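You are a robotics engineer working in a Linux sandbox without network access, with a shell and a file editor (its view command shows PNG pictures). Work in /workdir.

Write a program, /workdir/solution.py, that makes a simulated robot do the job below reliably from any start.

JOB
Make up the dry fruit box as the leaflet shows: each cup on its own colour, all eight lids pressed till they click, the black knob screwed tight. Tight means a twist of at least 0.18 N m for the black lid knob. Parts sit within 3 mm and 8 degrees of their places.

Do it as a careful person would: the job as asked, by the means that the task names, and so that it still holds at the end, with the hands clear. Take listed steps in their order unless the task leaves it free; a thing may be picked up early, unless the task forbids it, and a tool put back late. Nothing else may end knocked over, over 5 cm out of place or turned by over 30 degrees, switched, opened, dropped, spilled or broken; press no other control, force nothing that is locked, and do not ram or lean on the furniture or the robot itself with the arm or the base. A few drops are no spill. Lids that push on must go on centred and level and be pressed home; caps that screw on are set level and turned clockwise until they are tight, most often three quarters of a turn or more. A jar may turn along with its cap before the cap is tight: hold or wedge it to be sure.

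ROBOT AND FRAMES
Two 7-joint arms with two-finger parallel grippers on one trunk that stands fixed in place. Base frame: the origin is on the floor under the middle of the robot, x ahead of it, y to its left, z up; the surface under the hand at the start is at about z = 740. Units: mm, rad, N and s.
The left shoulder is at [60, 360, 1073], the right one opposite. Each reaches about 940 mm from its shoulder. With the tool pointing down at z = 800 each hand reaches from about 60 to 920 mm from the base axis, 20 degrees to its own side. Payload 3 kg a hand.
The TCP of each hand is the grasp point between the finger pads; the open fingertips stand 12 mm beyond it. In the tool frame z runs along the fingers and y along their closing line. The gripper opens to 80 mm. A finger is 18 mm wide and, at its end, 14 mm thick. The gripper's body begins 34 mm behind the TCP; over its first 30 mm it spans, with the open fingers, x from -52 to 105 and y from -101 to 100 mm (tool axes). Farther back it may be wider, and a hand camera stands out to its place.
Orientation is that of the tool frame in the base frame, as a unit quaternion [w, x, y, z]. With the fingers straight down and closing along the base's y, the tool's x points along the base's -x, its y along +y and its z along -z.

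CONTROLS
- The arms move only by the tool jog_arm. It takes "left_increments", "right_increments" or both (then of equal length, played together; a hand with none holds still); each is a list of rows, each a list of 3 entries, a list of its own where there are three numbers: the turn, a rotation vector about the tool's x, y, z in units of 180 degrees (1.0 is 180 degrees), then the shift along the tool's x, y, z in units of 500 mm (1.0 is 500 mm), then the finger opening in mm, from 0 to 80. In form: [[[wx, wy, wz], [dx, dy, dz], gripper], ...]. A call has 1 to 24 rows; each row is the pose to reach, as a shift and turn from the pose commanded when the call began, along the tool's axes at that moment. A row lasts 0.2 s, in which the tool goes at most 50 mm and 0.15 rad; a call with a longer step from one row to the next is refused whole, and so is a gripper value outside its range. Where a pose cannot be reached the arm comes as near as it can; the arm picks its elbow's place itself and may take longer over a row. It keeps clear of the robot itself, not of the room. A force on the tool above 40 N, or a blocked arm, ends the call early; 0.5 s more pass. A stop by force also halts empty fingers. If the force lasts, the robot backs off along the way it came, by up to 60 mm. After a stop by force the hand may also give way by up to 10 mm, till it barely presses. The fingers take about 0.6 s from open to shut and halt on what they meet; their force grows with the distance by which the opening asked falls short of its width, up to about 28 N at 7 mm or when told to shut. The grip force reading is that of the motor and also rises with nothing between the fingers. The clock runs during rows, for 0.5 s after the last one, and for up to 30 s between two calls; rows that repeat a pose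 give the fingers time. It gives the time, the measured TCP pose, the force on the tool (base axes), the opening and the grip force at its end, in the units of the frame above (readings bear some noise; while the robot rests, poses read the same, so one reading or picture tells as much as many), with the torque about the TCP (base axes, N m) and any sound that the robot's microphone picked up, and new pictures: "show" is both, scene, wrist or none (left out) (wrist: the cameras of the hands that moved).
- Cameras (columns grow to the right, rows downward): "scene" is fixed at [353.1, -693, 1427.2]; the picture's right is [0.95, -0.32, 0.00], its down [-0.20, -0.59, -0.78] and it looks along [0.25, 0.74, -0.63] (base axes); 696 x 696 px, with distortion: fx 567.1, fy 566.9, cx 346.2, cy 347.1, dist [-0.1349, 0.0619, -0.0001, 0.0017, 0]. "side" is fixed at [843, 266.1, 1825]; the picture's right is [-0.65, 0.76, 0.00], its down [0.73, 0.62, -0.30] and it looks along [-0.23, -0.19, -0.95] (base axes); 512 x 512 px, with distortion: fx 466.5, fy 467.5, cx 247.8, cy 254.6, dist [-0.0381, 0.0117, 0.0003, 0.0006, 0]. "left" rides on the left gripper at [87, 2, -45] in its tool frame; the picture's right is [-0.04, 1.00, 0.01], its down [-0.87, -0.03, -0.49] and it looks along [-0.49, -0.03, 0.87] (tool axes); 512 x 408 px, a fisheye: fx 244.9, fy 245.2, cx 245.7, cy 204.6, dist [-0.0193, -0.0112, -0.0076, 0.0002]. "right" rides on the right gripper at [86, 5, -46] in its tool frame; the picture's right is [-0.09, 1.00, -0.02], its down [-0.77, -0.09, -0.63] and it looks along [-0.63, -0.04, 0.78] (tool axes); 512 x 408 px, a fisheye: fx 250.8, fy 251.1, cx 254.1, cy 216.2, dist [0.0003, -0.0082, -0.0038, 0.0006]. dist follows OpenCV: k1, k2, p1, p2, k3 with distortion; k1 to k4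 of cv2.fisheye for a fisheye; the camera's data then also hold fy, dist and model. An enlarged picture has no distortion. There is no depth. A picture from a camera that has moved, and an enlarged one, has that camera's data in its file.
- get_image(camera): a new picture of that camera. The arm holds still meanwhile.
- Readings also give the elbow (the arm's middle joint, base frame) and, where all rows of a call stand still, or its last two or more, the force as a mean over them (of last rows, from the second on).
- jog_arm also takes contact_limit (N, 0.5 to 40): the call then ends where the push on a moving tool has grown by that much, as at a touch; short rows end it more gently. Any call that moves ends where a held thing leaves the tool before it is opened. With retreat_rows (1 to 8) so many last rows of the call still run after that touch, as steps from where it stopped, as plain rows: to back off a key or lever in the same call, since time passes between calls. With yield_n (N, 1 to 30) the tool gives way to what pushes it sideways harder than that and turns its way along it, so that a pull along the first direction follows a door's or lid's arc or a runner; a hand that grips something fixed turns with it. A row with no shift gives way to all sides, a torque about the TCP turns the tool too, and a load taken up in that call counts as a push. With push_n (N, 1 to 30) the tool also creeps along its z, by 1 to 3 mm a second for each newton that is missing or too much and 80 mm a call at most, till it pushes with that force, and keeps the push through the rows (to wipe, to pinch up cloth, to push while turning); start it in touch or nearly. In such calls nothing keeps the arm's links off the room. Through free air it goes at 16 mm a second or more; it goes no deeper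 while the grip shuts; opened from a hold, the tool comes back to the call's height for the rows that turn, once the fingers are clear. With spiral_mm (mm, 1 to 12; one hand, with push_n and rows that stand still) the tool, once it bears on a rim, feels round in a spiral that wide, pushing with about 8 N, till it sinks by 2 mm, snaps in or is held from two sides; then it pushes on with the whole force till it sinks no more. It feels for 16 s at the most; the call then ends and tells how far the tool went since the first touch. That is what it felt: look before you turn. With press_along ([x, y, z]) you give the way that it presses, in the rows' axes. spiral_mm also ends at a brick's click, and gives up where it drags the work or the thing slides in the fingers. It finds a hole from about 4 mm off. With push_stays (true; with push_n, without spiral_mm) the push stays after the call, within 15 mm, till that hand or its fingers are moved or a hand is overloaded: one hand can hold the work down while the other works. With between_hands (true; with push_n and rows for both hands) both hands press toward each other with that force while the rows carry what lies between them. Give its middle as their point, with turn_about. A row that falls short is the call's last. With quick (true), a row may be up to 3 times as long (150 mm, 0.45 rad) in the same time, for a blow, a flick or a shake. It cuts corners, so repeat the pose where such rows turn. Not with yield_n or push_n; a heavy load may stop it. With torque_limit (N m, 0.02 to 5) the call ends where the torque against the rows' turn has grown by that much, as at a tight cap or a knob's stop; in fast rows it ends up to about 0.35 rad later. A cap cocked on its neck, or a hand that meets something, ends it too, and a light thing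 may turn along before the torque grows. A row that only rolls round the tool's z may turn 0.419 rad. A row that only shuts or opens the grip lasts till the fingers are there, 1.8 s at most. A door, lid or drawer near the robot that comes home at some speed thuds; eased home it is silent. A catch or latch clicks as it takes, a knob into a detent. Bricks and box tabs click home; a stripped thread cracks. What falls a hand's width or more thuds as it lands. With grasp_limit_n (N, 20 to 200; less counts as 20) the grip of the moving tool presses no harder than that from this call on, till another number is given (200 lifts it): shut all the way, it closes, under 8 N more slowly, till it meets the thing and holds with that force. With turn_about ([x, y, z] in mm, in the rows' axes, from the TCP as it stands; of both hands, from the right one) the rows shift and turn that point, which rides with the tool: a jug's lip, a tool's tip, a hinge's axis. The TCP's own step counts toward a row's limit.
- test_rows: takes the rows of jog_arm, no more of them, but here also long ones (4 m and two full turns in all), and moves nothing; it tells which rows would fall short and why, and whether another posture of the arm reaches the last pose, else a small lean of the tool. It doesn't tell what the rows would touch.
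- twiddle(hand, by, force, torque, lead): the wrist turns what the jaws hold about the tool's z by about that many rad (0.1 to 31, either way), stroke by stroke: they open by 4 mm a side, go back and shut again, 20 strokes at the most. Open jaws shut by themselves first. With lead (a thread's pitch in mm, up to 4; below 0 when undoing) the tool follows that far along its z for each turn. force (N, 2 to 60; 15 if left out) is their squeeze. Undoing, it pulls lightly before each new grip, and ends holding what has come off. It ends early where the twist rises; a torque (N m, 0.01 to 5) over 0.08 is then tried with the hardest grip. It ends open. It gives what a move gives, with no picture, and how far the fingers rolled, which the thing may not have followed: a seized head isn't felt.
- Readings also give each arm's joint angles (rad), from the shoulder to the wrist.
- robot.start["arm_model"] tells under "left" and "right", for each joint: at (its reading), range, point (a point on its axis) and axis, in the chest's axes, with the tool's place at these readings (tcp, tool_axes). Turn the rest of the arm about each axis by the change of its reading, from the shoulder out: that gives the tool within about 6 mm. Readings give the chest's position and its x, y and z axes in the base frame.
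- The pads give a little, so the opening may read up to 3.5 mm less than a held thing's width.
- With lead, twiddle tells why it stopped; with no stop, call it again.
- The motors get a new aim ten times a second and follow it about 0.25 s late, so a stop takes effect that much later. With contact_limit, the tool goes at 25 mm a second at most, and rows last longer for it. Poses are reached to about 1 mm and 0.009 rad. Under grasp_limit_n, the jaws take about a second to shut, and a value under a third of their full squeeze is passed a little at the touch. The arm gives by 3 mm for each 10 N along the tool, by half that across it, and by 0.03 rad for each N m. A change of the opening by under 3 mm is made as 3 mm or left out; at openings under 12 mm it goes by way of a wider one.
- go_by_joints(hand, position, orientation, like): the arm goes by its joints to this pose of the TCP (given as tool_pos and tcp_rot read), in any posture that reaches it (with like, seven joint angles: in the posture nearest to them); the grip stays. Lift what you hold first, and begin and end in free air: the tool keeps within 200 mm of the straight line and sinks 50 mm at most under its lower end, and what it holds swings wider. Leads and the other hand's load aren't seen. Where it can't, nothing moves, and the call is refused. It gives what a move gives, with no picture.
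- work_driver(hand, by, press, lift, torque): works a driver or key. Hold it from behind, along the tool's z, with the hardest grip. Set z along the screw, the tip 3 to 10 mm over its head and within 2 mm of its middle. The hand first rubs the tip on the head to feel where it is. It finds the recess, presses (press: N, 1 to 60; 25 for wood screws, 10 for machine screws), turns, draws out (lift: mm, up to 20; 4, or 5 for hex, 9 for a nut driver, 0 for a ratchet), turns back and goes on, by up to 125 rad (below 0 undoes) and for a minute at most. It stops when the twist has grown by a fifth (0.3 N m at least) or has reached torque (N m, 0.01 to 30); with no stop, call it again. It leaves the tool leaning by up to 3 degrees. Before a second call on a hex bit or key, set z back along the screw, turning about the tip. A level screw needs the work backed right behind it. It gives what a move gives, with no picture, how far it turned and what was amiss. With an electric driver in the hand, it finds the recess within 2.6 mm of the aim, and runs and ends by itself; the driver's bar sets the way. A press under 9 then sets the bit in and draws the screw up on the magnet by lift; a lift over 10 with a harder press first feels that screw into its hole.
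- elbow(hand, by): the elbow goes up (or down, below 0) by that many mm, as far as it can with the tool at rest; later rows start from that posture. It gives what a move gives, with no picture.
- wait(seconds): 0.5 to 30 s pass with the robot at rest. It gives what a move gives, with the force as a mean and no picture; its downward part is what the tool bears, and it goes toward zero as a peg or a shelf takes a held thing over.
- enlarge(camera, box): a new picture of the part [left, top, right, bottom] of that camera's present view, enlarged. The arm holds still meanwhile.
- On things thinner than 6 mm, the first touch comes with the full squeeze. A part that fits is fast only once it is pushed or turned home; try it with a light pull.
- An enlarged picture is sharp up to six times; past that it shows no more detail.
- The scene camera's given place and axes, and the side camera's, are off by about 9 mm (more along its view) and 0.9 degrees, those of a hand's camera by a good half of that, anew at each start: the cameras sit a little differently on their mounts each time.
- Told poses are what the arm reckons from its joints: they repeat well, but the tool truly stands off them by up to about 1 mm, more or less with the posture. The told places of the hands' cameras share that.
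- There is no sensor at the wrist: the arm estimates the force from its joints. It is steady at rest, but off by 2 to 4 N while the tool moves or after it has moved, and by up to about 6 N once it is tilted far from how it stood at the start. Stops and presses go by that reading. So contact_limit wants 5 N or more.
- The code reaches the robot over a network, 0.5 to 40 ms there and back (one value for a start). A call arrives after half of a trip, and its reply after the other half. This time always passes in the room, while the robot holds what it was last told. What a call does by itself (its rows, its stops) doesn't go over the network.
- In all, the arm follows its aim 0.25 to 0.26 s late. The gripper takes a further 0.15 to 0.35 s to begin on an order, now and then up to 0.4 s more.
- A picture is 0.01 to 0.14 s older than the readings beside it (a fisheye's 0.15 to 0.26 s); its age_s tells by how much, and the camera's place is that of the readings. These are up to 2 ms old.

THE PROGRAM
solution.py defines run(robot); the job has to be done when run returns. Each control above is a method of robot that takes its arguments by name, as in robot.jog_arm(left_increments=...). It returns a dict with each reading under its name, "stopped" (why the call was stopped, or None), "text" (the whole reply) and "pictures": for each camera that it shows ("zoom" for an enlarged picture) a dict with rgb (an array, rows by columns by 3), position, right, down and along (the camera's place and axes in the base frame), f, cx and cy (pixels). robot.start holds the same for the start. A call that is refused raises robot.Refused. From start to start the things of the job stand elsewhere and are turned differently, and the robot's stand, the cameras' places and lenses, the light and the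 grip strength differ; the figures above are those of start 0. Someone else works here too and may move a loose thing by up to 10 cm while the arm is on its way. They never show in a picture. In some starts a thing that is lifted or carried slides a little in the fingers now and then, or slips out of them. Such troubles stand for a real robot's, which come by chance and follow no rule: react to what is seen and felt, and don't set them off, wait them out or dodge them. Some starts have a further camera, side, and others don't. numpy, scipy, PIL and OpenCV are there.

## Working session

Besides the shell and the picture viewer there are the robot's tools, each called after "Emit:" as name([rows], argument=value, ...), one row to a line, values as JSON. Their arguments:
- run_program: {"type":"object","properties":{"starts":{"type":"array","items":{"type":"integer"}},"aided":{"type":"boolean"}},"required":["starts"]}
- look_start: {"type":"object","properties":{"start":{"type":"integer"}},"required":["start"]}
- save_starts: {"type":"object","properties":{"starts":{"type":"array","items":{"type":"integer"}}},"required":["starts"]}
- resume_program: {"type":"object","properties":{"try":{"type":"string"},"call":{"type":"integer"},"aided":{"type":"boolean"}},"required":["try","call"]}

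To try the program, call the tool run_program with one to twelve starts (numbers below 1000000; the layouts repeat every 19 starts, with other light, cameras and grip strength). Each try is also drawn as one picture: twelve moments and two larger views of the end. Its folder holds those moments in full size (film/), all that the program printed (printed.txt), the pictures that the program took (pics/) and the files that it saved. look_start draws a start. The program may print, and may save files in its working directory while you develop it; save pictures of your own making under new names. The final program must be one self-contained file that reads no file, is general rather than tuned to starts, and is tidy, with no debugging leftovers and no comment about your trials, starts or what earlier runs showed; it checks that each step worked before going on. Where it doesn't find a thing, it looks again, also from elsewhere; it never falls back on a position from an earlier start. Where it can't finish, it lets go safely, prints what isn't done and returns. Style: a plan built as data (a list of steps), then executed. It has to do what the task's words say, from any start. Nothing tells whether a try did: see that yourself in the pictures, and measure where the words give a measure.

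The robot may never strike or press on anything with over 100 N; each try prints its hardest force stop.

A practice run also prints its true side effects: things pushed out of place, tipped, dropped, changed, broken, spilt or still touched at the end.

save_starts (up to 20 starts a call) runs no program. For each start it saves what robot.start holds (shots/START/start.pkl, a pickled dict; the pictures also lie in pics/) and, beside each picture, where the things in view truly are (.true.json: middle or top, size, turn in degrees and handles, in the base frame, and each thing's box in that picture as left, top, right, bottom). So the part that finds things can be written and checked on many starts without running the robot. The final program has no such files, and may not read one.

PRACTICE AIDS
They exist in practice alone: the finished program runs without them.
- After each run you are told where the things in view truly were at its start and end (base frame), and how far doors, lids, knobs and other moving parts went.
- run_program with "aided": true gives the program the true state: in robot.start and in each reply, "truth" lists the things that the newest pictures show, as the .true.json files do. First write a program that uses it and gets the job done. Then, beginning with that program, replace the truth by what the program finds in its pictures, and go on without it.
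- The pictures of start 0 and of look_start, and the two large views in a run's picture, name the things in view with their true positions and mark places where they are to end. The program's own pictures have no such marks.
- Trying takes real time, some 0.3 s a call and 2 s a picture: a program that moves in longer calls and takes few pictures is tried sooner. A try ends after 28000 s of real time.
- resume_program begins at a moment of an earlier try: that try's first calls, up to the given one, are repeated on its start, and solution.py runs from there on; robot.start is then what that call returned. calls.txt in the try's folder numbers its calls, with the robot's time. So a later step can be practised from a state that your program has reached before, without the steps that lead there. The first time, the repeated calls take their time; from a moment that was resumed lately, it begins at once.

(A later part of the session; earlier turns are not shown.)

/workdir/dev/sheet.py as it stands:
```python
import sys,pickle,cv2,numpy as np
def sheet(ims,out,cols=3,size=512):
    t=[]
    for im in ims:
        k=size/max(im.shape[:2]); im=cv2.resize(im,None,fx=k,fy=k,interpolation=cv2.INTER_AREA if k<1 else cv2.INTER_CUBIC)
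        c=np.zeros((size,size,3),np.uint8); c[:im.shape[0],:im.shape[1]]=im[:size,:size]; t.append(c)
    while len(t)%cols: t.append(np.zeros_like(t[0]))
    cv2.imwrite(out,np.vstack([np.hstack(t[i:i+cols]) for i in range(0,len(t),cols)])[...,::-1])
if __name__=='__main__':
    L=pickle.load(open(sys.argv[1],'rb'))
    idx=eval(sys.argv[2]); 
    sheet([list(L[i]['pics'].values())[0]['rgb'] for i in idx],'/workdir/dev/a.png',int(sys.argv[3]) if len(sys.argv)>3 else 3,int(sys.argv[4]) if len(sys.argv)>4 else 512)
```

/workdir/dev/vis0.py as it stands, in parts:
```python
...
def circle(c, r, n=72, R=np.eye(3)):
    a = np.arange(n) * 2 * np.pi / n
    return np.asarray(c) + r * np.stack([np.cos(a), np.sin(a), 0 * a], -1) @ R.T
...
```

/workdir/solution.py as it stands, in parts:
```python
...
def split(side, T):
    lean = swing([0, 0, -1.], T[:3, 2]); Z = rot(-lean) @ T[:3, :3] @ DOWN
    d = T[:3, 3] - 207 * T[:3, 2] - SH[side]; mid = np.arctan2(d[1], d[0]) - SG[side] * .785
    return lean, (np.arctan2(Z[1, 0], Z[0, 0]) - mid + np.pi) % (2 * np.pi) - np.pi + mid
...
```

View /workdir/dev/a.png

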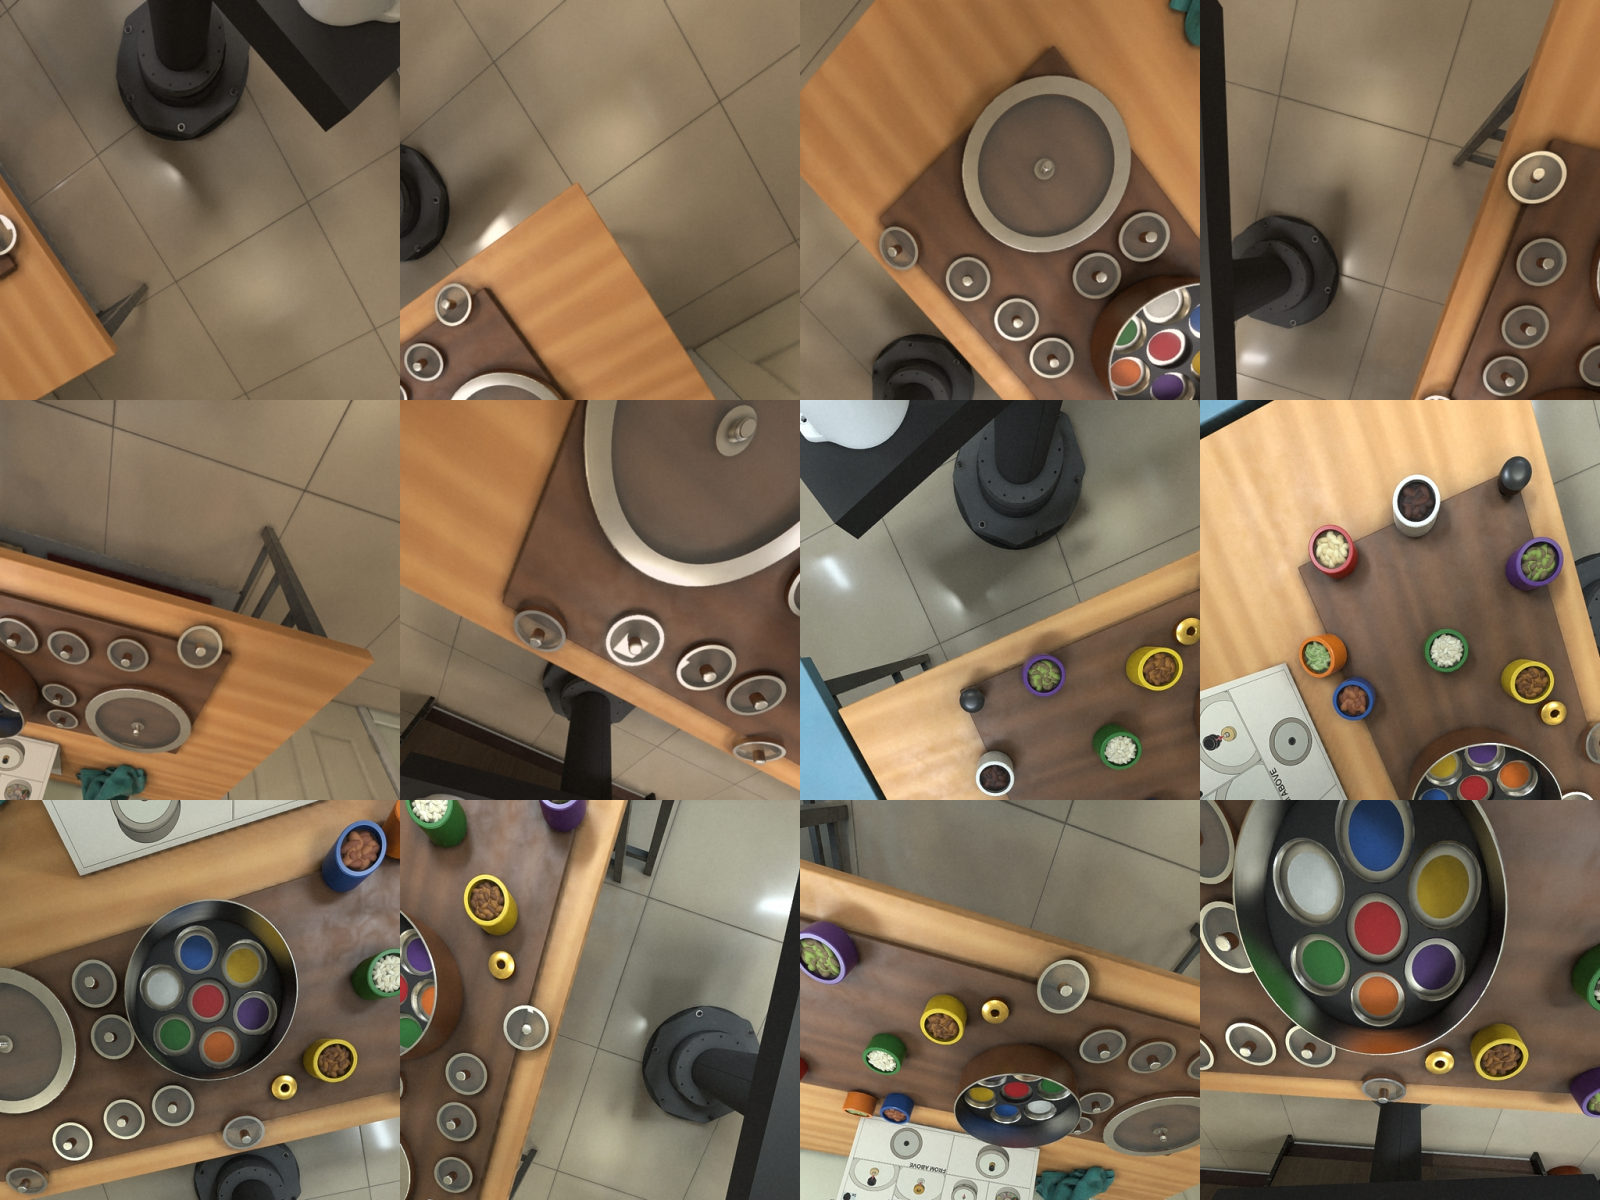

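```bash
mkdir -p /workdir/src && cd /workdir && cat > src/a_geometry.py <<'E'
"""Makes up the dry fruit box: cups and their lids, the window lid, the collar and the knob."""
import itertools
from dataclasses import dataclass, field, replace

import cv2
import numpy as np
from scipy.optimize import linear_sum_assignment
from scipy.spatial.transform import Rotation

# ---------------------------------------------------------------- geometry

UP = np.array([0., 0., 1.])
FINGERS_DOWN = np.diag([-1., 1., -1.])


class Trouble(Exception):
    """A step did not work."""


def pose(position, axes=np.eye(3)):
    T = np.eye(4)
    T[:3, :3], T[:3, 3] = axes, position
    return T


def rot(vector):
    return cv2.Rodrigues(np.array(vector, float))[0]


def rotvec(axes):
    return Rotation.from_matrix(axes).as_rotvec()


def norm(vector):
    return float(np.linalg.norm(vector))


def unit(vector):
    return np.asarray(vector, float) / max(norm(vector), 1e-9)


def wrap(angle):
    return (angle + np.pi) % (2 * np.pi) - np.pi


def heading(angle):
    return np.stack([np.cos(angle), np.sin(angle), np.zeros_like(angle)], -1)


def turns(count):
    return np.arange(count) * 2 * np.pi / count


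def swing(a, b):
    """The shortest turn from direction a to direction b, as a rotation vector."""
    normal = np.cross(a, b)
    return unit(normal) * np.arctan2(norm(normal), np.dot(a, b))


def carried(T, points):
    return np.asarray(points, float) @ T[:3, :3].T + T[:3, 3]


def shifted(T, by):
    return pose(T[:3, 3] + by, T[:3, :3])


def at_height(T, z):
    return shifted(T, UP * (z - T[2, 3]))


def tool_axes(yaw, pitch=0.):
    return rot(UP * yaw) @ FINGERS_DOWN @ rot([0, pitch, 0])


E
cat > src/b_arm.py <<'E'
# ---------------------------------------------------------------- the arms

WIDE = 80.          # full finger opening
TIP = 12.           # fingertips beyond the TCP
MAX_ROWS = 24


class Arm:
    """One arm: its readings, what it can reach, and moves to poses in the base frame."""

    def __init__(self, robot, side):
        self.robot, self.side = robot, side
        self.sign = 1 if side == "left" else -1
        start = robot.start
        model = start["arm_model"][side]
        shoulder, elbow, wrist = np.array(model["point"])[[0, 3, 4]]
        hand, along = model["tcp"] - wrist, np.array(model["axis"][6])
        self.shoulder = shoulder + start["chest position"]
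        self.upper, self.fore = norm(elbow - shoulder), norm(wrist - elbow)
        self.drop, self.crank = abs(hand @ along), norm(np.cross(hand, along))
        self.roll_range = model["range"][6]
        self.opening = WIDE
        self.read(start)
        self.aim = self.T
        self.lens = start["pictures"][side]
        self.mount = np.linalg.inv(self.T) @ told_pose(self.lens)
        self.mount_error = np.eye(4)

    def read(self, reply):
        w, x, y, z = reply[f"{self.side}_tcp_rot"]
        self.T = pose(reply[f"{self.side}_tool_pos"], Rotation.from_quat([x, y, z, w]).as_matrix())
        self.width = reply[f"{self.side}_gripper_width"]
        self.squeeze = reply[f"{self.side}_grip_force"]
        self.force = np.array(reply[f"{self.side}_wrist_force"])
        self.torque = np.array(reply[f"{self.side}_torque"])
        self.roll = reply[f"{self.side}_joint angles"][6]
        return reply

    def posture(self, T):
        """Distance from shoulder to wrist, and the last joint's angle, with the elbow up."""
        along = T[:3, 2]
        back = T[:3, 3] - self.drop * along - self.shoulder
        forearm = back
        for _ in range(3):
            out = unit(forearm - (forearm @ along) * along)
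            wrist = back - self.crank * out
            span, line = norm(wrist), unit(wrist)
            dip = np.arccos(np.clip((span ** 2 + self.fore ** 2 - self.upper ** 2) / (2 * span * self.fore), -1, 1)) + .21
            forearm = line * np.cos(dip) - unit(UP - line[2] * line) * np.sin(dip)
        middle = np.mean(self.roll_range)
        return span, middle + wrap(self.sign * np.arctan2(-out @ T[:3, 1], -out @ T[:3, 0]) - middle)

    def strain(self, T):
        """How awkward a pose is: 0 when easy, infinite when out of reach."""
        span, roll = self.posture(T)
        slack = self.upper + self.fore - span
        spare = min(roll - self.roll_range[0], self.roll_range[1] - roll)
        if slack < 12 or span < 225 or spare < .3:
            return np.inf
        return max(0, 1 - slack / 45) ** 2 * 3 + max(0, 1 - span / 300) * 4 + max(0, 1 - spare / 1.2) ** 2

    def lean_and_yaw(self, T):
        """The tool's lean, and its yaw counted the way that the last joint can turn."""
        lean = swing(-UP, T[:3, 2])
        level = rot(-lean) @ T[:3, :3] @ FINGERS_DOWN
        x, y, _ = T[:3, 3] - self.drop * T[:3, 2] - self.shoulder
        near = np.arctan2(y, x) + self.sign * self.posture(T)[1]
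        return lean, near + wrap(np.arctan2(level[1, 0], level[0, 0]) - near)

    def between(self, A, B, step, turn):
        (lean_a, yaw_a), (lean_b, yaw_b) = self.lean_and_yaw(A), self.lean_and_yaw(B)
        way = B[:3, 3] - A[:3, 3]
        count = 1 + int(max(norm(way) / step, (norm(lean_b - lean_a) + abs(yaw_b - yaw_a)) / turn))
        return [pose(A[:3, 3] + t * way, rot(lean_a + t * (lean_b - lean_a)) @ tool_axes(yaw_a + t * (yaw_b - yaw_a)))
                for t in np.arange(1, count + 1) / count]

    def play(self, poses, **options):
        """Runs the poses as rows; stops with the first call that ends early."""
        for first in range(0, len(poses), MAX_ROWS):
            chunk = poses[first:first + MAX_ROWS]
            steps = [np.linalg.inv(self.aim) @ T for T in chunk]
            rows = [[(rotvec(D[:3, :3]) / np.pi).tolist(), (D[:3, 3] / 500).tolist(), self.opening] for D in steps]
            reply = self.read(self.robot.jog_arm(**{f"{self.side}_increments": rows}, **options))
            self.aim = chunk[-1]
            if reply["stopped"] or norm(self.aim[:3, 3] - self.T[:3, 3]) > 3:
                self.aim = self.T
            if reply["stopped"]:
                break
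        return reply

    def move(self, *goals, opening=None, step=45., turn=.14, rest=0, **options):
        if opening is not None:
            self.opening = float(np.clip(opening, 0, WIDE))
        poses = [T for A, B in zip((self.aim,) + goals, goals) for T in self.between(A, B, step, turn)]
        return self.play(poses + poses[-1:] * rest, **options)

    def park(self):
        home = pose([330, 540 * self.sign, 1100], tool_axes(0))
        if norm(home[:3, 3] - self.T[:3, 3]) > 10:
            self.move(at_height(self.T, max(self.T[2, 3], 960)), home)

    def camera(self):
        return self.T @ self.mount @ self.mount_error

    def look(self, centre=None, radius=None):
        """A picture from the hand: all of it, or enlarged round a ball in the room."""
        if centre is None:
            return View(self.robot.get_image(camera=self.side)["pictures"][self.side], self)
        whole = View(self.lens, self, self.T @ self.mount)
        rows, columns = whole.rgb.shape[:2]
        angle = np.arcsin(min(radius / norm(centre - whole.T[:3, 3]), 1))
        half = np.clip(whole.focal[0] * angle, 42, 150)
        u, v = np.clip(whole.project(centre), half, [columns - half, rows - half])
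        box = [int(u - half), int(v - half), int(u + half), int(v + half)]
        return View(self.robot.enlarge(camera=self.side, box=box)["pictures"]["zoom"], self)


E
cat > src/c_view.py <<'E'
# ---------------------------------------------------------------- pictures

HUES = {"red": 356, "orange": 22, "yellow": 48, "green": 132, "blue": 216, "purple": 270}
COLOURS = (*HUES, "white")


def told_pose(picture):
    axes = np.column_stack([picture["right"], picture["down"], picture["along"]])
    return pose(picture["position"], Rotation.from_matrix(axes).as_matrix())


def sample(image, uv):
    uv = np.asarray(uv, np.float32)
    return cv2.remap(image, uv[..., 0], uv[..., 1], cv2.INTER_LINEAR, borderMode=cv2.BORDER_REPLICATE)


def hsv(rgb):
    """Hue in degrees, saturation and value from 0 to 1."""
    rgb = np.asarray(rgb, np.float32)
    return np.moveaxis(cv2.cvtColor(rgb.reshape(-1, 1, 3) / 255, cv2.COLOR_RGB2HSV).reshape(rgb.shape), -1, 0)


def likeness(rgb):
    """How well the pixels match each of COLOURS, from 0 to 1."""
    hue, saturation, value = hsv(rgb)
    vivid = np.clip((saturation - .25) / .2, 0, 1) * np.clip(value / .1, 0, 1)
    spreads = {"red": 14, "orange": 13, "yellow": 15}
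    tints = [vivid * np.exp(-(((hue - HUES[name] + 180) % 360 - 180) / spreads.get(name, 28)) ** 2) for name in HUES]
    return np.array(tints + [np.clip((.4 - saturation) / .2, 0, 1) * np.clip((value - .25) / .3, 0, 1)], np.float32)


class View:
    """A picture from a hand camera, with that camera's place."""

    def __init__(self, picture, arm, told=None):
        self.arm, self.rgb = arm, picture["rgb"]
        self.told = told_pose(picture) if told is None else told
        self.focal = np.array([picture["f"], picture.get("fy", picture["f"])])
        self.middle = np.array([picture["cx"], picture["cy"]])
        self.fisheye = picture["dist"] if picture.get("model") == "fisheye" else None
        self.smooth = cv2.GaussianBlur(self.rgb.astype(np.float32), (0, 0), .9)

    @property
    def T(self):
        return self.told @ self.arm.mount_error

    def project(self, points, T=None):
        T = self.T if T is None else T
        local = (np.asarray(points, float) - T[:3, 3]) @ T[:3, :3]
        if self.fisheye is None:
            scale = 1 / np.maximum(local[..., 2], 1.)
        else:
            radius = np.hypot(local[..., 0], local[..., 1]) + 1e-9
            angle = np.minimum(np.arctan2(radius, local[..., 2]), 1.4)
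            scale = angle * np.polyval([*self.fisheye[::-1], 1], angle ** 2) / radius
        return local[..., :2] * scale[..., None] * self.focal + self.middle

    def holds(self, uv, margin=3):
        inside = ((uv > margin) & (uv < np.array(self.rgb.shape[1::-1]) - 1 - margin)).all(-1)
        if self.fisheye is not None:
            inside &= np.linalg.norm((uv - self.middle) / self.focal, axis=-1) < 1.
        return inside

    def plan(self, centre, half, step):
        """The picture laid on the level plane through centre: colours, points, and which are seen."""
        offsets = np.arange(-half, half + step, step)
        x, y = np.meshgrid(offsets, offsets)
        points = centre + np.stack([x, y, 0 * x], -1)
        uv = self.project(points)
        return sample(self.smooth, uv), points, self.holds(uv)


E
cat > dev/rec.py <<'E'


# ---- development shim
import pickle as _pk, traceback as _tb, time as _tm
class _Rec:
    def __init__(s, robot):
        s._r = robot; s.start = robot.start; s.Refused = robot.Refused
        s._f = open('rec.pkl', 'wb'); _pk.dump(('start', {}, s._pack(robot.start)), s._f); s.n = 0
    def _pack(s, r):
        r = dict(r); r['pictures'] = {c: {**p, 'rgb': cv2.imencode('.png', p['rgb'])[1]} for c, p in r.get('pictures', {}).items()}
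        return r
    def __getattr__(s, name):
        def call(**kw):
            s.n += 1
            try: r = getattr(s._r, name)(**kw)
            except s.Refused as e:
                _pk.dump((name, kw, str(e)), s._f); print('#%d REFUSED' % s.n, e); raise
            _pk.dump((name, kw, s._pack(r)), s._f); s._f.flush()
            if 't' in r:
                h = kw.get('hand') or ('left' if 'left_increments' in kw else 'right')
                extra = [l for l in r['text'].split('\n') if not l.startswith(('left_', 'right_', 'chest', 't:')) and 'joints allow' not in l]
                o = {k: v for k, v in kw.items() if 'incr' not in k}
                print('  #%d' % s.n, r['t'], h[0], r[h + '_tool_pos'], 'F', r[h + '_wrist_force'], 'Tz', r[h + '_torque'][2], 'w', r[h + '_gripper_width'], r[h + '_grip_force'], o or '', extra or '')
            else: print('  #%d' % s.n, name)
            return r
        return call
_run = run
def run(robot):
    t = _tm.process_time()
    try: _run(_Rec(robot))
    except Exception: print(_tb.format_exc())
    print('cpu', round(_tm.process_time() - t)); print('\n' * 3000)
E
cat > dev/exp1.py <<'E'
def spot_box(view):
    step=2.; rgb,P,seen=view.plan(np.array([640.,60,757]),420,step)
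    M=[cv2.blur(m*seen,(13,13)) for m in likeness(rgb)]
    best=(0,)
    for yaw in np.arange(-.5,.53,.075):
        off=np.round(np.vstack([[0,0,0],62*heading(yaw+turns(6))])/step).astype(int)
        sc=sum(np.max([np.roll(m,(-j,-i),(0,1)) for i,j,_ in off],0) for m in M)
        if sc.max()>best[0]: best=(sc.max(),P.reshape(-1,3)[sc.argmax()],yaw)
    return best
def viewpoints(arm,centre,dist,offs,rays):
    for off,az,yaw,ray in itertools.product(offs,turns(8),turns(12),rays):
        if off==0 and az>0: continue
        d=-(UP*np.cos(off)+heading(az)*np.sin(off))
        R=tool_axes(yaw); R=rot(swing(R@[-np.sin(ray),0,np.cos(ray)],d))@R
        T=pose(centre-dist*d-R@arm.mount[:3,3],R)
        if R[2,2]<-.8 and arm.strain(T)<1 and T[2,3]>centre[2]+170 and T[0,3]<centre[0]+60: yield T
def run(robot):
    L,R=Arm(robot,'left'),Arm(robot,'right')
    R.park(); L.move(pose([640,90,1080],tool_axes(0,.3)))
    sc,c,yaw=spot_box(L.look()); print(sc,c,yaw)
    truth=robot.start['truth']
    for a in (L,R):
        C=list(viewpoints(a,c,290,(0,.25,.5),(.15,.6))); print(len(C))
        S=[min(C,key=lambda T:a.posture(T)[1])]
        while len(S)<6: S.append(max(C,key=lambda T:min(norm((T-U)[:3,0])+3*norm((T-U)[:3,2]) for U in S)))
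        for T in sorted(S,key=lambda T:-a.posture(T)[1]):
            a.move(T,rest=1); print('CAL',a.posture(a.T),a.roll); a.look(c+UP*25,125)
        B=pose(c,rot(UP*yaw))
        for x,y in ((-70,100),(0,330),(-140,330)):
            P=carried(B,[x,y*a.sign,0]); Rr=tool_axes(yaw,.3)
            a.move(pose(P+UP*370-Rr@a.mount[:3,3],Rr),rest=1); print('SUR'); a.look(P,200)
        mine=[t for t in truth if (t['centre'][1]>0)==(a is L)]
        seen=set()
        for t in sorted(mine,key=lambda t:-t['tilt']):
            k=t['name'].split()[-1]+str(t['size'][0]>100)+str(t['tilt']>0)
            if k in seen and not t['tilt']: continue
            seen.add(k); P=np.array(t['centre'])
            for yw in (0,-1.3*a.sign):
                T=pose(P+UP*85,tool_axes(yw))
                while a.strain(T)>2: T=shifted(T,-10*unit((P-a.shoulder)*[1,1,0]))
                a.move(at_height(a.T,max(a.T[2,3],900)),at_height(T,900),T,rest=1); print('CLOSE',t['name'],t['centre'],t['tilt'],(a.T-T)[:3,3].round(1)); a.look(P,t['size'][0]/2+20)
        if a is L:
            T=a.aim
            for d in ([0,0,20],[1,0,20],[2,0,20],[2,1,20],[0,0,20],[0,0,19],[0,0,20],[0,0,10],[0,0,10]):
                a.move(shifted(T,d)); print('ERR',d,(a.T-a.aim)[:3,3].round(1),rotvec(a.T[:3,:3]@a.aim[:3,:3].T).round(3))
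        a.park()
E
cat src/a_geometry.py src/b_arm.py src/c_view.py dev/exp1.py dev/rec.py > solution.py
```

```text
(no output)
```

Emit:
run_program(starts=[0,17,3,5], aided=true)

```text
start 0: the program ran to its end; ended at 143 s after 84 calls; force stops 0; side effects: none; picture: runs/006_start0/film.png
truly, at the start (base frame, mm): red cashew cup middle [747.0, -101.0, 768.0], turned -142.0 degrees; blue almond cup middle [543.0, -135.0, 768.0], turned 18.0 degrees; yellow raisin cup middle [488.0, -215.0, 768.0], turned -65.0 degrees; purple pistachio cup middle [484.0, 114.0, 768.0], turned -119.0 degrees; orange cardamom cup middle [731.0, 239.0, 768.0], turned 94.0 degrees; green melon seed cup middle [643.0, -219.0, 768.0], turned -127.0 degrees; white date cup middle [650.0, -310.0, 763.0], turned 177.0 degrees; brass knob collar middle [458.0, -50.0, 753.0], turned -69.0 degrees; small clear cup lid middle [761.0, -271.0, 764.0], turned 148.0 degrees; small clear cup lid middle [638.0, 234.0, 764.0], turned -95.0 degrees; small clear cup lid middle [525.0, 516.0, 758.0], turned 6.0 degrees; small clear cup lid middle [541.0, 361.0, 764.0], turned -114.0 degrees; small clear cup lid middle [567.0, 266.0, 764.0], turned -35.0 degrees; small clear cup lid middle [522.0, 208.0, 764.0], turned 176.0 degrees; small clear cup lid middle [764.0, -183.0, 764.0], turned 38.0 degrees; large window lid middle [700.0, 402.0, 768.0], turned -73.0 degrees
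truly, at the end (base frame, mm): red cashew cup middle [747.0, -101.0, 768.0], turned -142.0 degrees; blue almond cup middle [543.0, -135.0, 768.0], turned 18.0 degrees; yellow raisin cup middle [488.0, -215.0, 768.0], turned -65.0 degrees; purple pistachio cup middle [484.0, 114.0, 768.0], turned -119.0 degrees; orange cardamom cup middle [731.0, 239.0, 768.0], turned 94.0 degrees; green melon seed cup middle [643.0, -219.0, 768.0], turned -127.0 degrees; white date cup middle [650.0, -310.0, 763.0], turned 177.0 degrees; brass knob collar middle [458.0, -50.0, 753.0], turned -69.0 degrees; small clear cup lid middle [761.0, -271.0, 764.0], turned 148.0 degrees; small clear cup lid middle [638.0, 234.0, 764.0], turned -95.0 degrees; small clear cup lid middle [525.0, 516.0, 758.0], turned 6.0 degrees; small clear cup lid middle [541.0, 361.0, 764.0], turned -114.0 degrees; small clear cup lid middle [567.0, 266.0, 764.0], turned -35.0 degrees; small clear cup lid middle [522.0, 208.0, 764.0], turned 176.0 degrees; small clear cup lid middle [764.0, -183.0, 764.0], turned 38.0 degrees; large window lid middle [700.0, 402.0, 768.0], turned -73.0 degrees

start 17: the program ran to its end; ended at 28 s after 17 calls; force stops 0; side effects: none; picture: runs/006_start17/film.png
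truly, at the start (base frame, mm): red cashew cup middle [711.0, -537.0, 768.0], turned 10.0 degrees; blue almond cup middle [804.0, -363.0, 768.0], turned 165.0 degrees; yellow raisin cup middle [588.0, -248.0, 768.0], turned 16.0 degrees; purple pistachio cup middle [507.0, -377.0, 768.0], turned -35.0 degrees; orange cardamom cup middle [805.0, -439.0, 765.0], turned -5.0 degrees; green melon seed cup middle [659.0, -348.0, 768.0], turned -135.0 degrees; white date cup middle [594.0, -521.0, 768.0], turned 170.0 degrees; brass knob collar middle [576.0, -180.0, 757.0], turned 160.0 degrees; small clear cup lid middle [831.0, -4.0, 763.0], turned 137.0 degrees; small clear cup lid middle [755.0, 10.0, 763.0], turned -98.0 degrees; small clear cup lid middle [617.0, 256.0, 762.0], turned 81.0 degrees; small clear cup lid middle [644.0, 149.0, 763.0], turned 170.0 degrees; small clear cup lid middle [639.0, 57.0, 763.0], turned 10.0 degrees; small clear cup lid middle [625.0, -21.0, 763.0], turned 70.0 degrees; small clear cup lid middle [536.0, -97.0, 761.0], turned 170.0 degrees; large window lid middle [819.0, 156.0, 768.0], turned 14.0 degrees
truly, at the end (base frame, mm): red cashew cup middle [711.0, -537.0, 768.0], turned 10.0 degrees; blue almond cup middle [804.0, -363.0, 768.0], turned 165.0 degrees; yellow raisin cup middle [588.0, -248.0, 768.0], turned 16.0 degrees; purple pistachio cup middle [507.0, -377.0, 768.0], turned -35.0 degrees; orange cardamom cup middle [805.0, -439.0, 765.0], turned -5.0 degrees; green melon seed cup middle [659.0, -348.0, 768.0], turned -135.0 degrees; white date cup middle [594.0, -521.0, 768.0], turned 170.0 degrees; brass knob collar middle [576.0, -180.0, 757.0], turned 160.0 degrees; small clear cup lid middle [831.0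, -4.0, 763.0], turned 137.0 degrees; small clear cup lid middle [755.0, 10.0, 763.0], turned -98.0 degrees; small clear cup lid middle [617.0, 256.0, 762.0], turned 81.0 degrees; small clear cup lid middle [644.0, 149.0, 763.0], turned 170.0 degrees; small clear cup lid middle [639.0, 57.0, 763.0], turned 10.0 degrees; small clear cup lid middle [625.0, -21.0, 763.0], turned 70.0 degrees; small clear cup lid middle [536.0, -97.0, 761.0], turned 170.0 degrees; large window lid middle [819.0, 156.0, 768.0], turned 14.0 degrees

start 3: the program ran to its end; ended at 127 s after 76 calls; force stops 0; side effects: none; picture: runs/006_start3/film.png
truly, at the start (base frame, mm): red cashew cup middle [717.0, -178.0, 762.0], turned 136.0 degrees; blue almond cup middle [372.0, 467.0, 762.0], turned -99.0 degrees; yellow raisin cup middle [511.0, -274.0, 762.0], turned 118.0 degrees; purple pistachio cup middle [440.0, -146.0, 762.0], turned 69.0 degrees; orange cardamom cup middle [582.0, -145.0, 762.0], turned 152.0 degrees; green melon seed cup middle [417.0, 43.0, 762.0], turned -49.0 degrees; white date cup middle [653.0, -136.0, 762.0], turned -91.0 degrees; brass knob collar middle [434.0, -314.0, 746.0], turned 88.0 degrees; small clear cup lid middle [602.0, 278.0, 757.0], turned -1.0 degrees; small clear cup lid middle [530.0, 271.0, 757.0], turned -121.0 degrees; small clear cup lid middle [601.0, -236.0, 757.0], turned -46.0 degrees; small clear cup lid middle [394.0, 339.0, 757.0], turned 37.0 degrees; small clear cup lid middle [443.0, 270.0, 757.0], turned 109.0 degrees; small clear cup lid middle [426.0, 198.0, 757.0], turned -10.0 degrees; small clear cup lid middle [620.0, -26.0, 757.0], turned -34.0 degrees; large window lid middle [546.0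, 423.0, 761.0], turned 157.0 degrees
truly, at the end (base frame, mm): red cashew cup middle [717.0, -178.0, 762.0], turned 136.0 degrees; blue almond cup middle [372.0, 467.0, 762.0], turned -99.0 degrees; yellow raisin cup middle [511.0, -274.0, 762.0], turned 118.0 degrees; purple pistachio cup middle [440.0, -146.0, 762.0], turned 69.0 degrees; orange cardamom cup middle [582.0, -145.0, 762.0], turned 152.0 degrees; green melon seed cup middle [417.0, 43.0, 762.0], turned -49.0 degrees; white date cup middle [653.0, -136.0, 762.0], turned -91.0 degrees; brass knob collar middle [434.0, -314.0, 746.0], turned 88.0 degrees; small clear cup lid middle [602.0, 278.0, 757.0], turned -1.0 degrees; small clear cup lid middle [530.0, 271.0, 757.0], turned -121.0 degrees; small clear cup lid middle [601.0, -236.0, 757.0], turned -46.0 degrees; small clear cup lid middle [394.0, 339.0, 757.0], turned 37.0 degrees; small clear cup lid middle [443.0, 270.0, 757.0], turned 109.0 degrees; small clear cup lid middle [426.0, 198.0, 757.0], turned -10.0 degrees; small clear cup lid middle [620.0, -26.0, 757.0], turned -34.0 degrees; large window lid middle [546.0, 423.0, 761.0], turned 157.0 degrees

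start 5: the program ran to its end; ended at 94 s after 58 calls; force stops 0; side effects: none; picture: runs/006_start5/film.png
truly, at the start (base frame, mm): red cashew cup middle [719.0, 301.0, 777.0], turned -160.0 degrees; blue almond cup middle [566.0, 127.0, 777.0], turned 4.0 degrees; yellow raisin cup middle [704.0, -198.0, 777.0], turned 56.0 degrees; purple pistachio cup middle [740.0, -116.0, 777.0], turned -36.0 degrees; orange cardamom cup middle [844.0, -235.0, 777.0], turned 107.0 degrees; green melon seed cup middle [622.0, 403.0, 777.0], turned -14.0 degrees; white date cup middle [732.0, -280.0, 765.0], turned 144.0 degrees; brass knob collar middle [553.0, -91.0, 767.0], turned -114.0 degrees; small clear cup lid middle [823.0, 253.0, 773.0], turned 81.0 degrees; small clear cup lid middle [620.0, 333.0, 773.0], turned -20.0 degrees; small clear cup lid middle [598.0, 479.0, 773.0], turned -112.0 degrees; small clear cup lid middle [743.0, -27.0, 773.0], turned 71.0 degrees; small clear cup lid middle [605.0, 13.0, 773.0], turned -17.0 degrees; small clear cup lid middle [605.0, 208.0, 773.0], turned -20.0 degrees; small clear cup lid middle [815.0, -54.0, 773.0], turned -132.0 degrees; large window lid middle [760.0, 431.0, 777.0], turned 43.0 degrees
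truly, at the end (base frame, mm): red cashew cup middle [719.0, 301.0, 777.0], turned -160.0 degrees; blue almond cup middle [566.0, 127.0, 777.0], turned 4.0 degrees; yellow raisin cup middle [704.0, -198.0, 777.0], turned 56.0 degrees; purple pistachio cup middle [740.0, -116.0, 777.0], turned -36.0 degrees; orange cardamom cup middle [844.0, -235.0, 777.0], turned 107.0 degrees; green melon seed cup middle [622.0, 403.0, 777.0], turned -14.0 degrees; white date cup middle [732.0, -280.0, 765.0], turned 144.0 degrees; brass knob collar middle [553.0, -91.0, 767.0], turned -114.0 degrees; small clear cup lid middle [823.0, 253.0, 773.0], turned 81.0 degrees; small clear cup lid middle [620.0, 333.0, 773.0], turned -20.0 degrees; small clear cup lid middle [598.0, 479.0, 773.0], turned -112.0 degrees; small clear cup lid middle [743.0, -27.0, 773.0], turned 71.0 degrees; small clear cup lid middle [605.0, 13.0, 773.0], turned -17.0 degrees; small clear cup lid middle [605.0, 208.0, 773.0], turned -20.0 degrees; small clear cup lid middle [815.0, -54.0, 773.0], turned -132.0 degrees; large window lid middle [760.0, 431.0, 777.0], turned 43.0 degrees
```

```bash
cd /workdir; ls runs; grep . runs/006_start0/printed.txt | grep -v '^  #' | cut -c1-150; grep -h -E "\['|Trace|Error" runs/006*/printed.txt | cut -c1-250
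```

```text
002_start5
004_start0
005_start0
005_start17
005_start3
006_start0
006_start17
006_start3
006_start5
6.690787 [670.  98. 757.] 0.025000000000000133
181
CAL (505.46201260146853, np.float64(0.3463725049793682)) 0.41
CAL (558.01332356807, np.float64(0.04630793345985751)) 0.101
CAL (663.4890752501642, np.float64(-0.17668408632396027)) -0.098
CAL (603.2318031103821, np.float64(-0.5031494088153456)) -0.431
CAL (665.336237386971, np.float64(-1.9068255355712487)) -1.733
CAL (480.07724127853504, np.float64(-3.306387524236208)) -3.131
SUR
SUR
SUR
CLOSE small clear cup lid [525.0, 516.0, 758.0] 12 [-0.3  0.8  0.1]
CLOSE small clear cup lid [525.0, 516.0, 758.0] 12 [-0.1  1.  -0.1]
CLOSE purple pistachio cup [484.0, 114.0, 768.0] 0 [ 0.   0.6 -0.1]
CLOSE purple pistachio cup [484.0, 114.0, 768.0] 0 [-0.2  0.7 -0.2]
CLOSE small clear cup lid [638.0, 234.0, 764.0] 0 [0.1 0.7 0. ]
CLOSE small clear cup lid [638.0, 234.0, 764.0] 0 [-0.4  1.  -0.2]
CLOSE large window lid [700.0, 402.0, 768.0] 0 [-0.5  0.7  0.1]
CLOSE large window lid [700.0, 402.0, 768.0] 0 [-0.8  0.4 -0.7]
ERR [0, 0, 20] [ 0.9 -0.3  0.1] [0.001 0.002 0.   ]
ERR [1, 0, 20] [ 0.1  0.8 -0.2] [0.001 0.002 0.   ]
ERR [2, 0, 20] [0.1 0.3 0. ] [0.001 0.002 0.   ]
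ERR [2, 1, 20] [ 0.4  0.6 -0.1] [0.001 0.002 0.   ]
ERR [0, 0, 20] [-0.1  0.3 -0.5] [0.001 0.002 0.   ]
ERR [0, 0, 19] [ 0.2  0.5 -0.5] [0.001 0.002 0.   ]
ERR [0, 0, 20] [0.2 0.6 0. ] [0.001 0.002 0.   ]
ERR [0, 0, 10] [ 0.4  0.1 -0.3] [0.001 0.002 0.   ]
ERR [0, 0, 10] [ 0.1  0.4 -0.4] [0.001 0.002 0.   ]
115
CAL (448.0635508073732, np.float64(1.3307297749853157)) 1.035
CAL (688.272868592693, np.float64(0.3954968732275317)) 0.421
CAL (598.6214361065519, np.float64(0.2906629606826252)) 0.349
CAL (563.4965179900764, np.float64(-0.49400592993623427)) -0.456
CAL (529.4558138692904, np.float64(-2.34082318631239)) -2.084
CAL (573.906774836904, np.float64(-3.3361382340436814)) -3.115
SUR
SUR
SUR
CLOSE brass knob collar [458.0, -50.0, 753.0] 27 [0.3 0.1 0.2]
CLOSE brass knob collar [458.0, -50.0, 753.0] 27 [ 0.5 -0.1 -0.2]
CLOSE white date cup [650.0, -310.0, 763.0] 16 [0.  0.4 0.4]
CLOSE white date cup [650.0, -310.0, 763.0] 16 [0.  0.2 0.2]
CLOSE red cashew cup [747.0, -101.0, 768.0] 0 [ 0.3  0.5 -0.1]
CLOSE red cashew cup [747.0, -101.0, 768.0] 0 [ 0.8 -0.3  0.3]
CLOSE small clear cup lid [761.0, -271.0, 764.0] 0 [ 0.6 -0.3  0.2]
CLOSE small clear cup lid [761.0, -271.0, 764.0] 0 [0.2 0.1 0.1]
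cpu 1
  #16 27.8 l [767.8, -48.8, 999.0] F [1.3, -0.5, -0.9] Tz -0.08 w 80.1 0.0  ['left hand out of reach, approached as far as the arm can: row 14 (row 14: the arm is stretched; short by 3.0 mm and 0.052 rad)']
Traceback (most recent call last):
Traceback (most recent call last):
```

```bash
cd /workdir && grep . runs/006_start17/printed.txt | tail -14 | cut -c1-250; grep . runs/006_start5/printed.txt | tail -2 | cut -c1-250
cat > dev/load.py <<'E'
import pickle,cv2,numpy as np,glob,sys,re
sys.path.insert(0,'/workdir/dev')
from sheet import sheet
np.set_printoptions(suppress=True,linewidth=200,precision=2)
def records(run):
    out=[]
    with open(glob.glob(f'/workdir/runs/{run}/rec.pkl')[0],'rb') as f:
        while True:
            try: n,kw,r=pickle.load(f)
            except EOFError: break
            if isinstance(r,dict):
                for p in r['pictures'].values(): p['rgb']=cv2.imdecode(p['rgb'],-1)
            out.append((n,kw,r))
    return out
class Fake:
    class Refused(Exception): pass
    def __init__(s,rec): s.start=rec[0][2]
def src(g,pat='*'):
    for f in sorted(glob.glob(f'/workdir/src/{pat}.py')): exec(compile(open(f).read(),f,'exec'),g)
def draw(v, Ps, k=2, col=(0,255,255)):
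    im = cv2.resize(v.rgb, None, fx=k, fy=k, interpolation=cv2.INTER_CUBIC)
    for P in Ps:
        for u in v.project(P):
            if np.abs(u).max()<3000: cv2.circle(im, tuple(np.round(((u + .5) * k - .5)*4).astype(int)), 6, col, -1, cv2.LINE_AA, 2)
    return im
def tagged(run,g):
    rec=records(run); rb=Fake(rec); A={s:g['Arm'](rb,s) for s in ('left','right')}; out=[]; tag=''
    for l in open(f'/workdir/runs/{run}/printed.txt'):
        m=re.match(r'  #(\d+) (enlarge|get_image)',l)
        if m:
            n,kw,r=rec[int(m[1])]; v=g['View'](list(r['pictures'].values())[0],A[kw['camera']]); v.tag=tag.strip(); v.n=int(m[1]); out.append(v)
        elif not l.startswith('  #'): tag=l
    return rec,A,out
E
cat > dev/g3.py <<'E'
from load import *
src(globals())
rec,A,V=tagged('006_start0',globals())
C=[v for v in V if v.tag.startswith('CLOSE')]
sheet([C[i].rgb for i in (0,1,2,4,6,8,9,10,11)],'a.png',3,480)
E
cd dev; python g3.py
```

```text
           ~~~~~~~~~^^^^^^^^^^^^^^^^^^^^^^^^^^^^^^^^^^^^^^
  File "solution.py", line 158, in play
    reply = self.read(self.robot.jog_arm(**{f"{self.side}_increments": rows}, **options))
                      ~~~~~~~~~~~~~~~~~~^^^^^^^^^^^^^^^^^^^^^^^^^^^^^^^^^^^^^^^^^^^^^^^^
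  File "solution.py", line 325, in call
    try: r = getattr(s._r, name)(**kw)
             ~~~~~~~~~~~~~~~~~~~^^^^^^
           ~~~~~~~~~~~~^^
Refused: row 1 steps farther than a row can; nothing moved
cpu 0
Refused: row 1 steps farther than a row can; nothing moved
cpu 1
```

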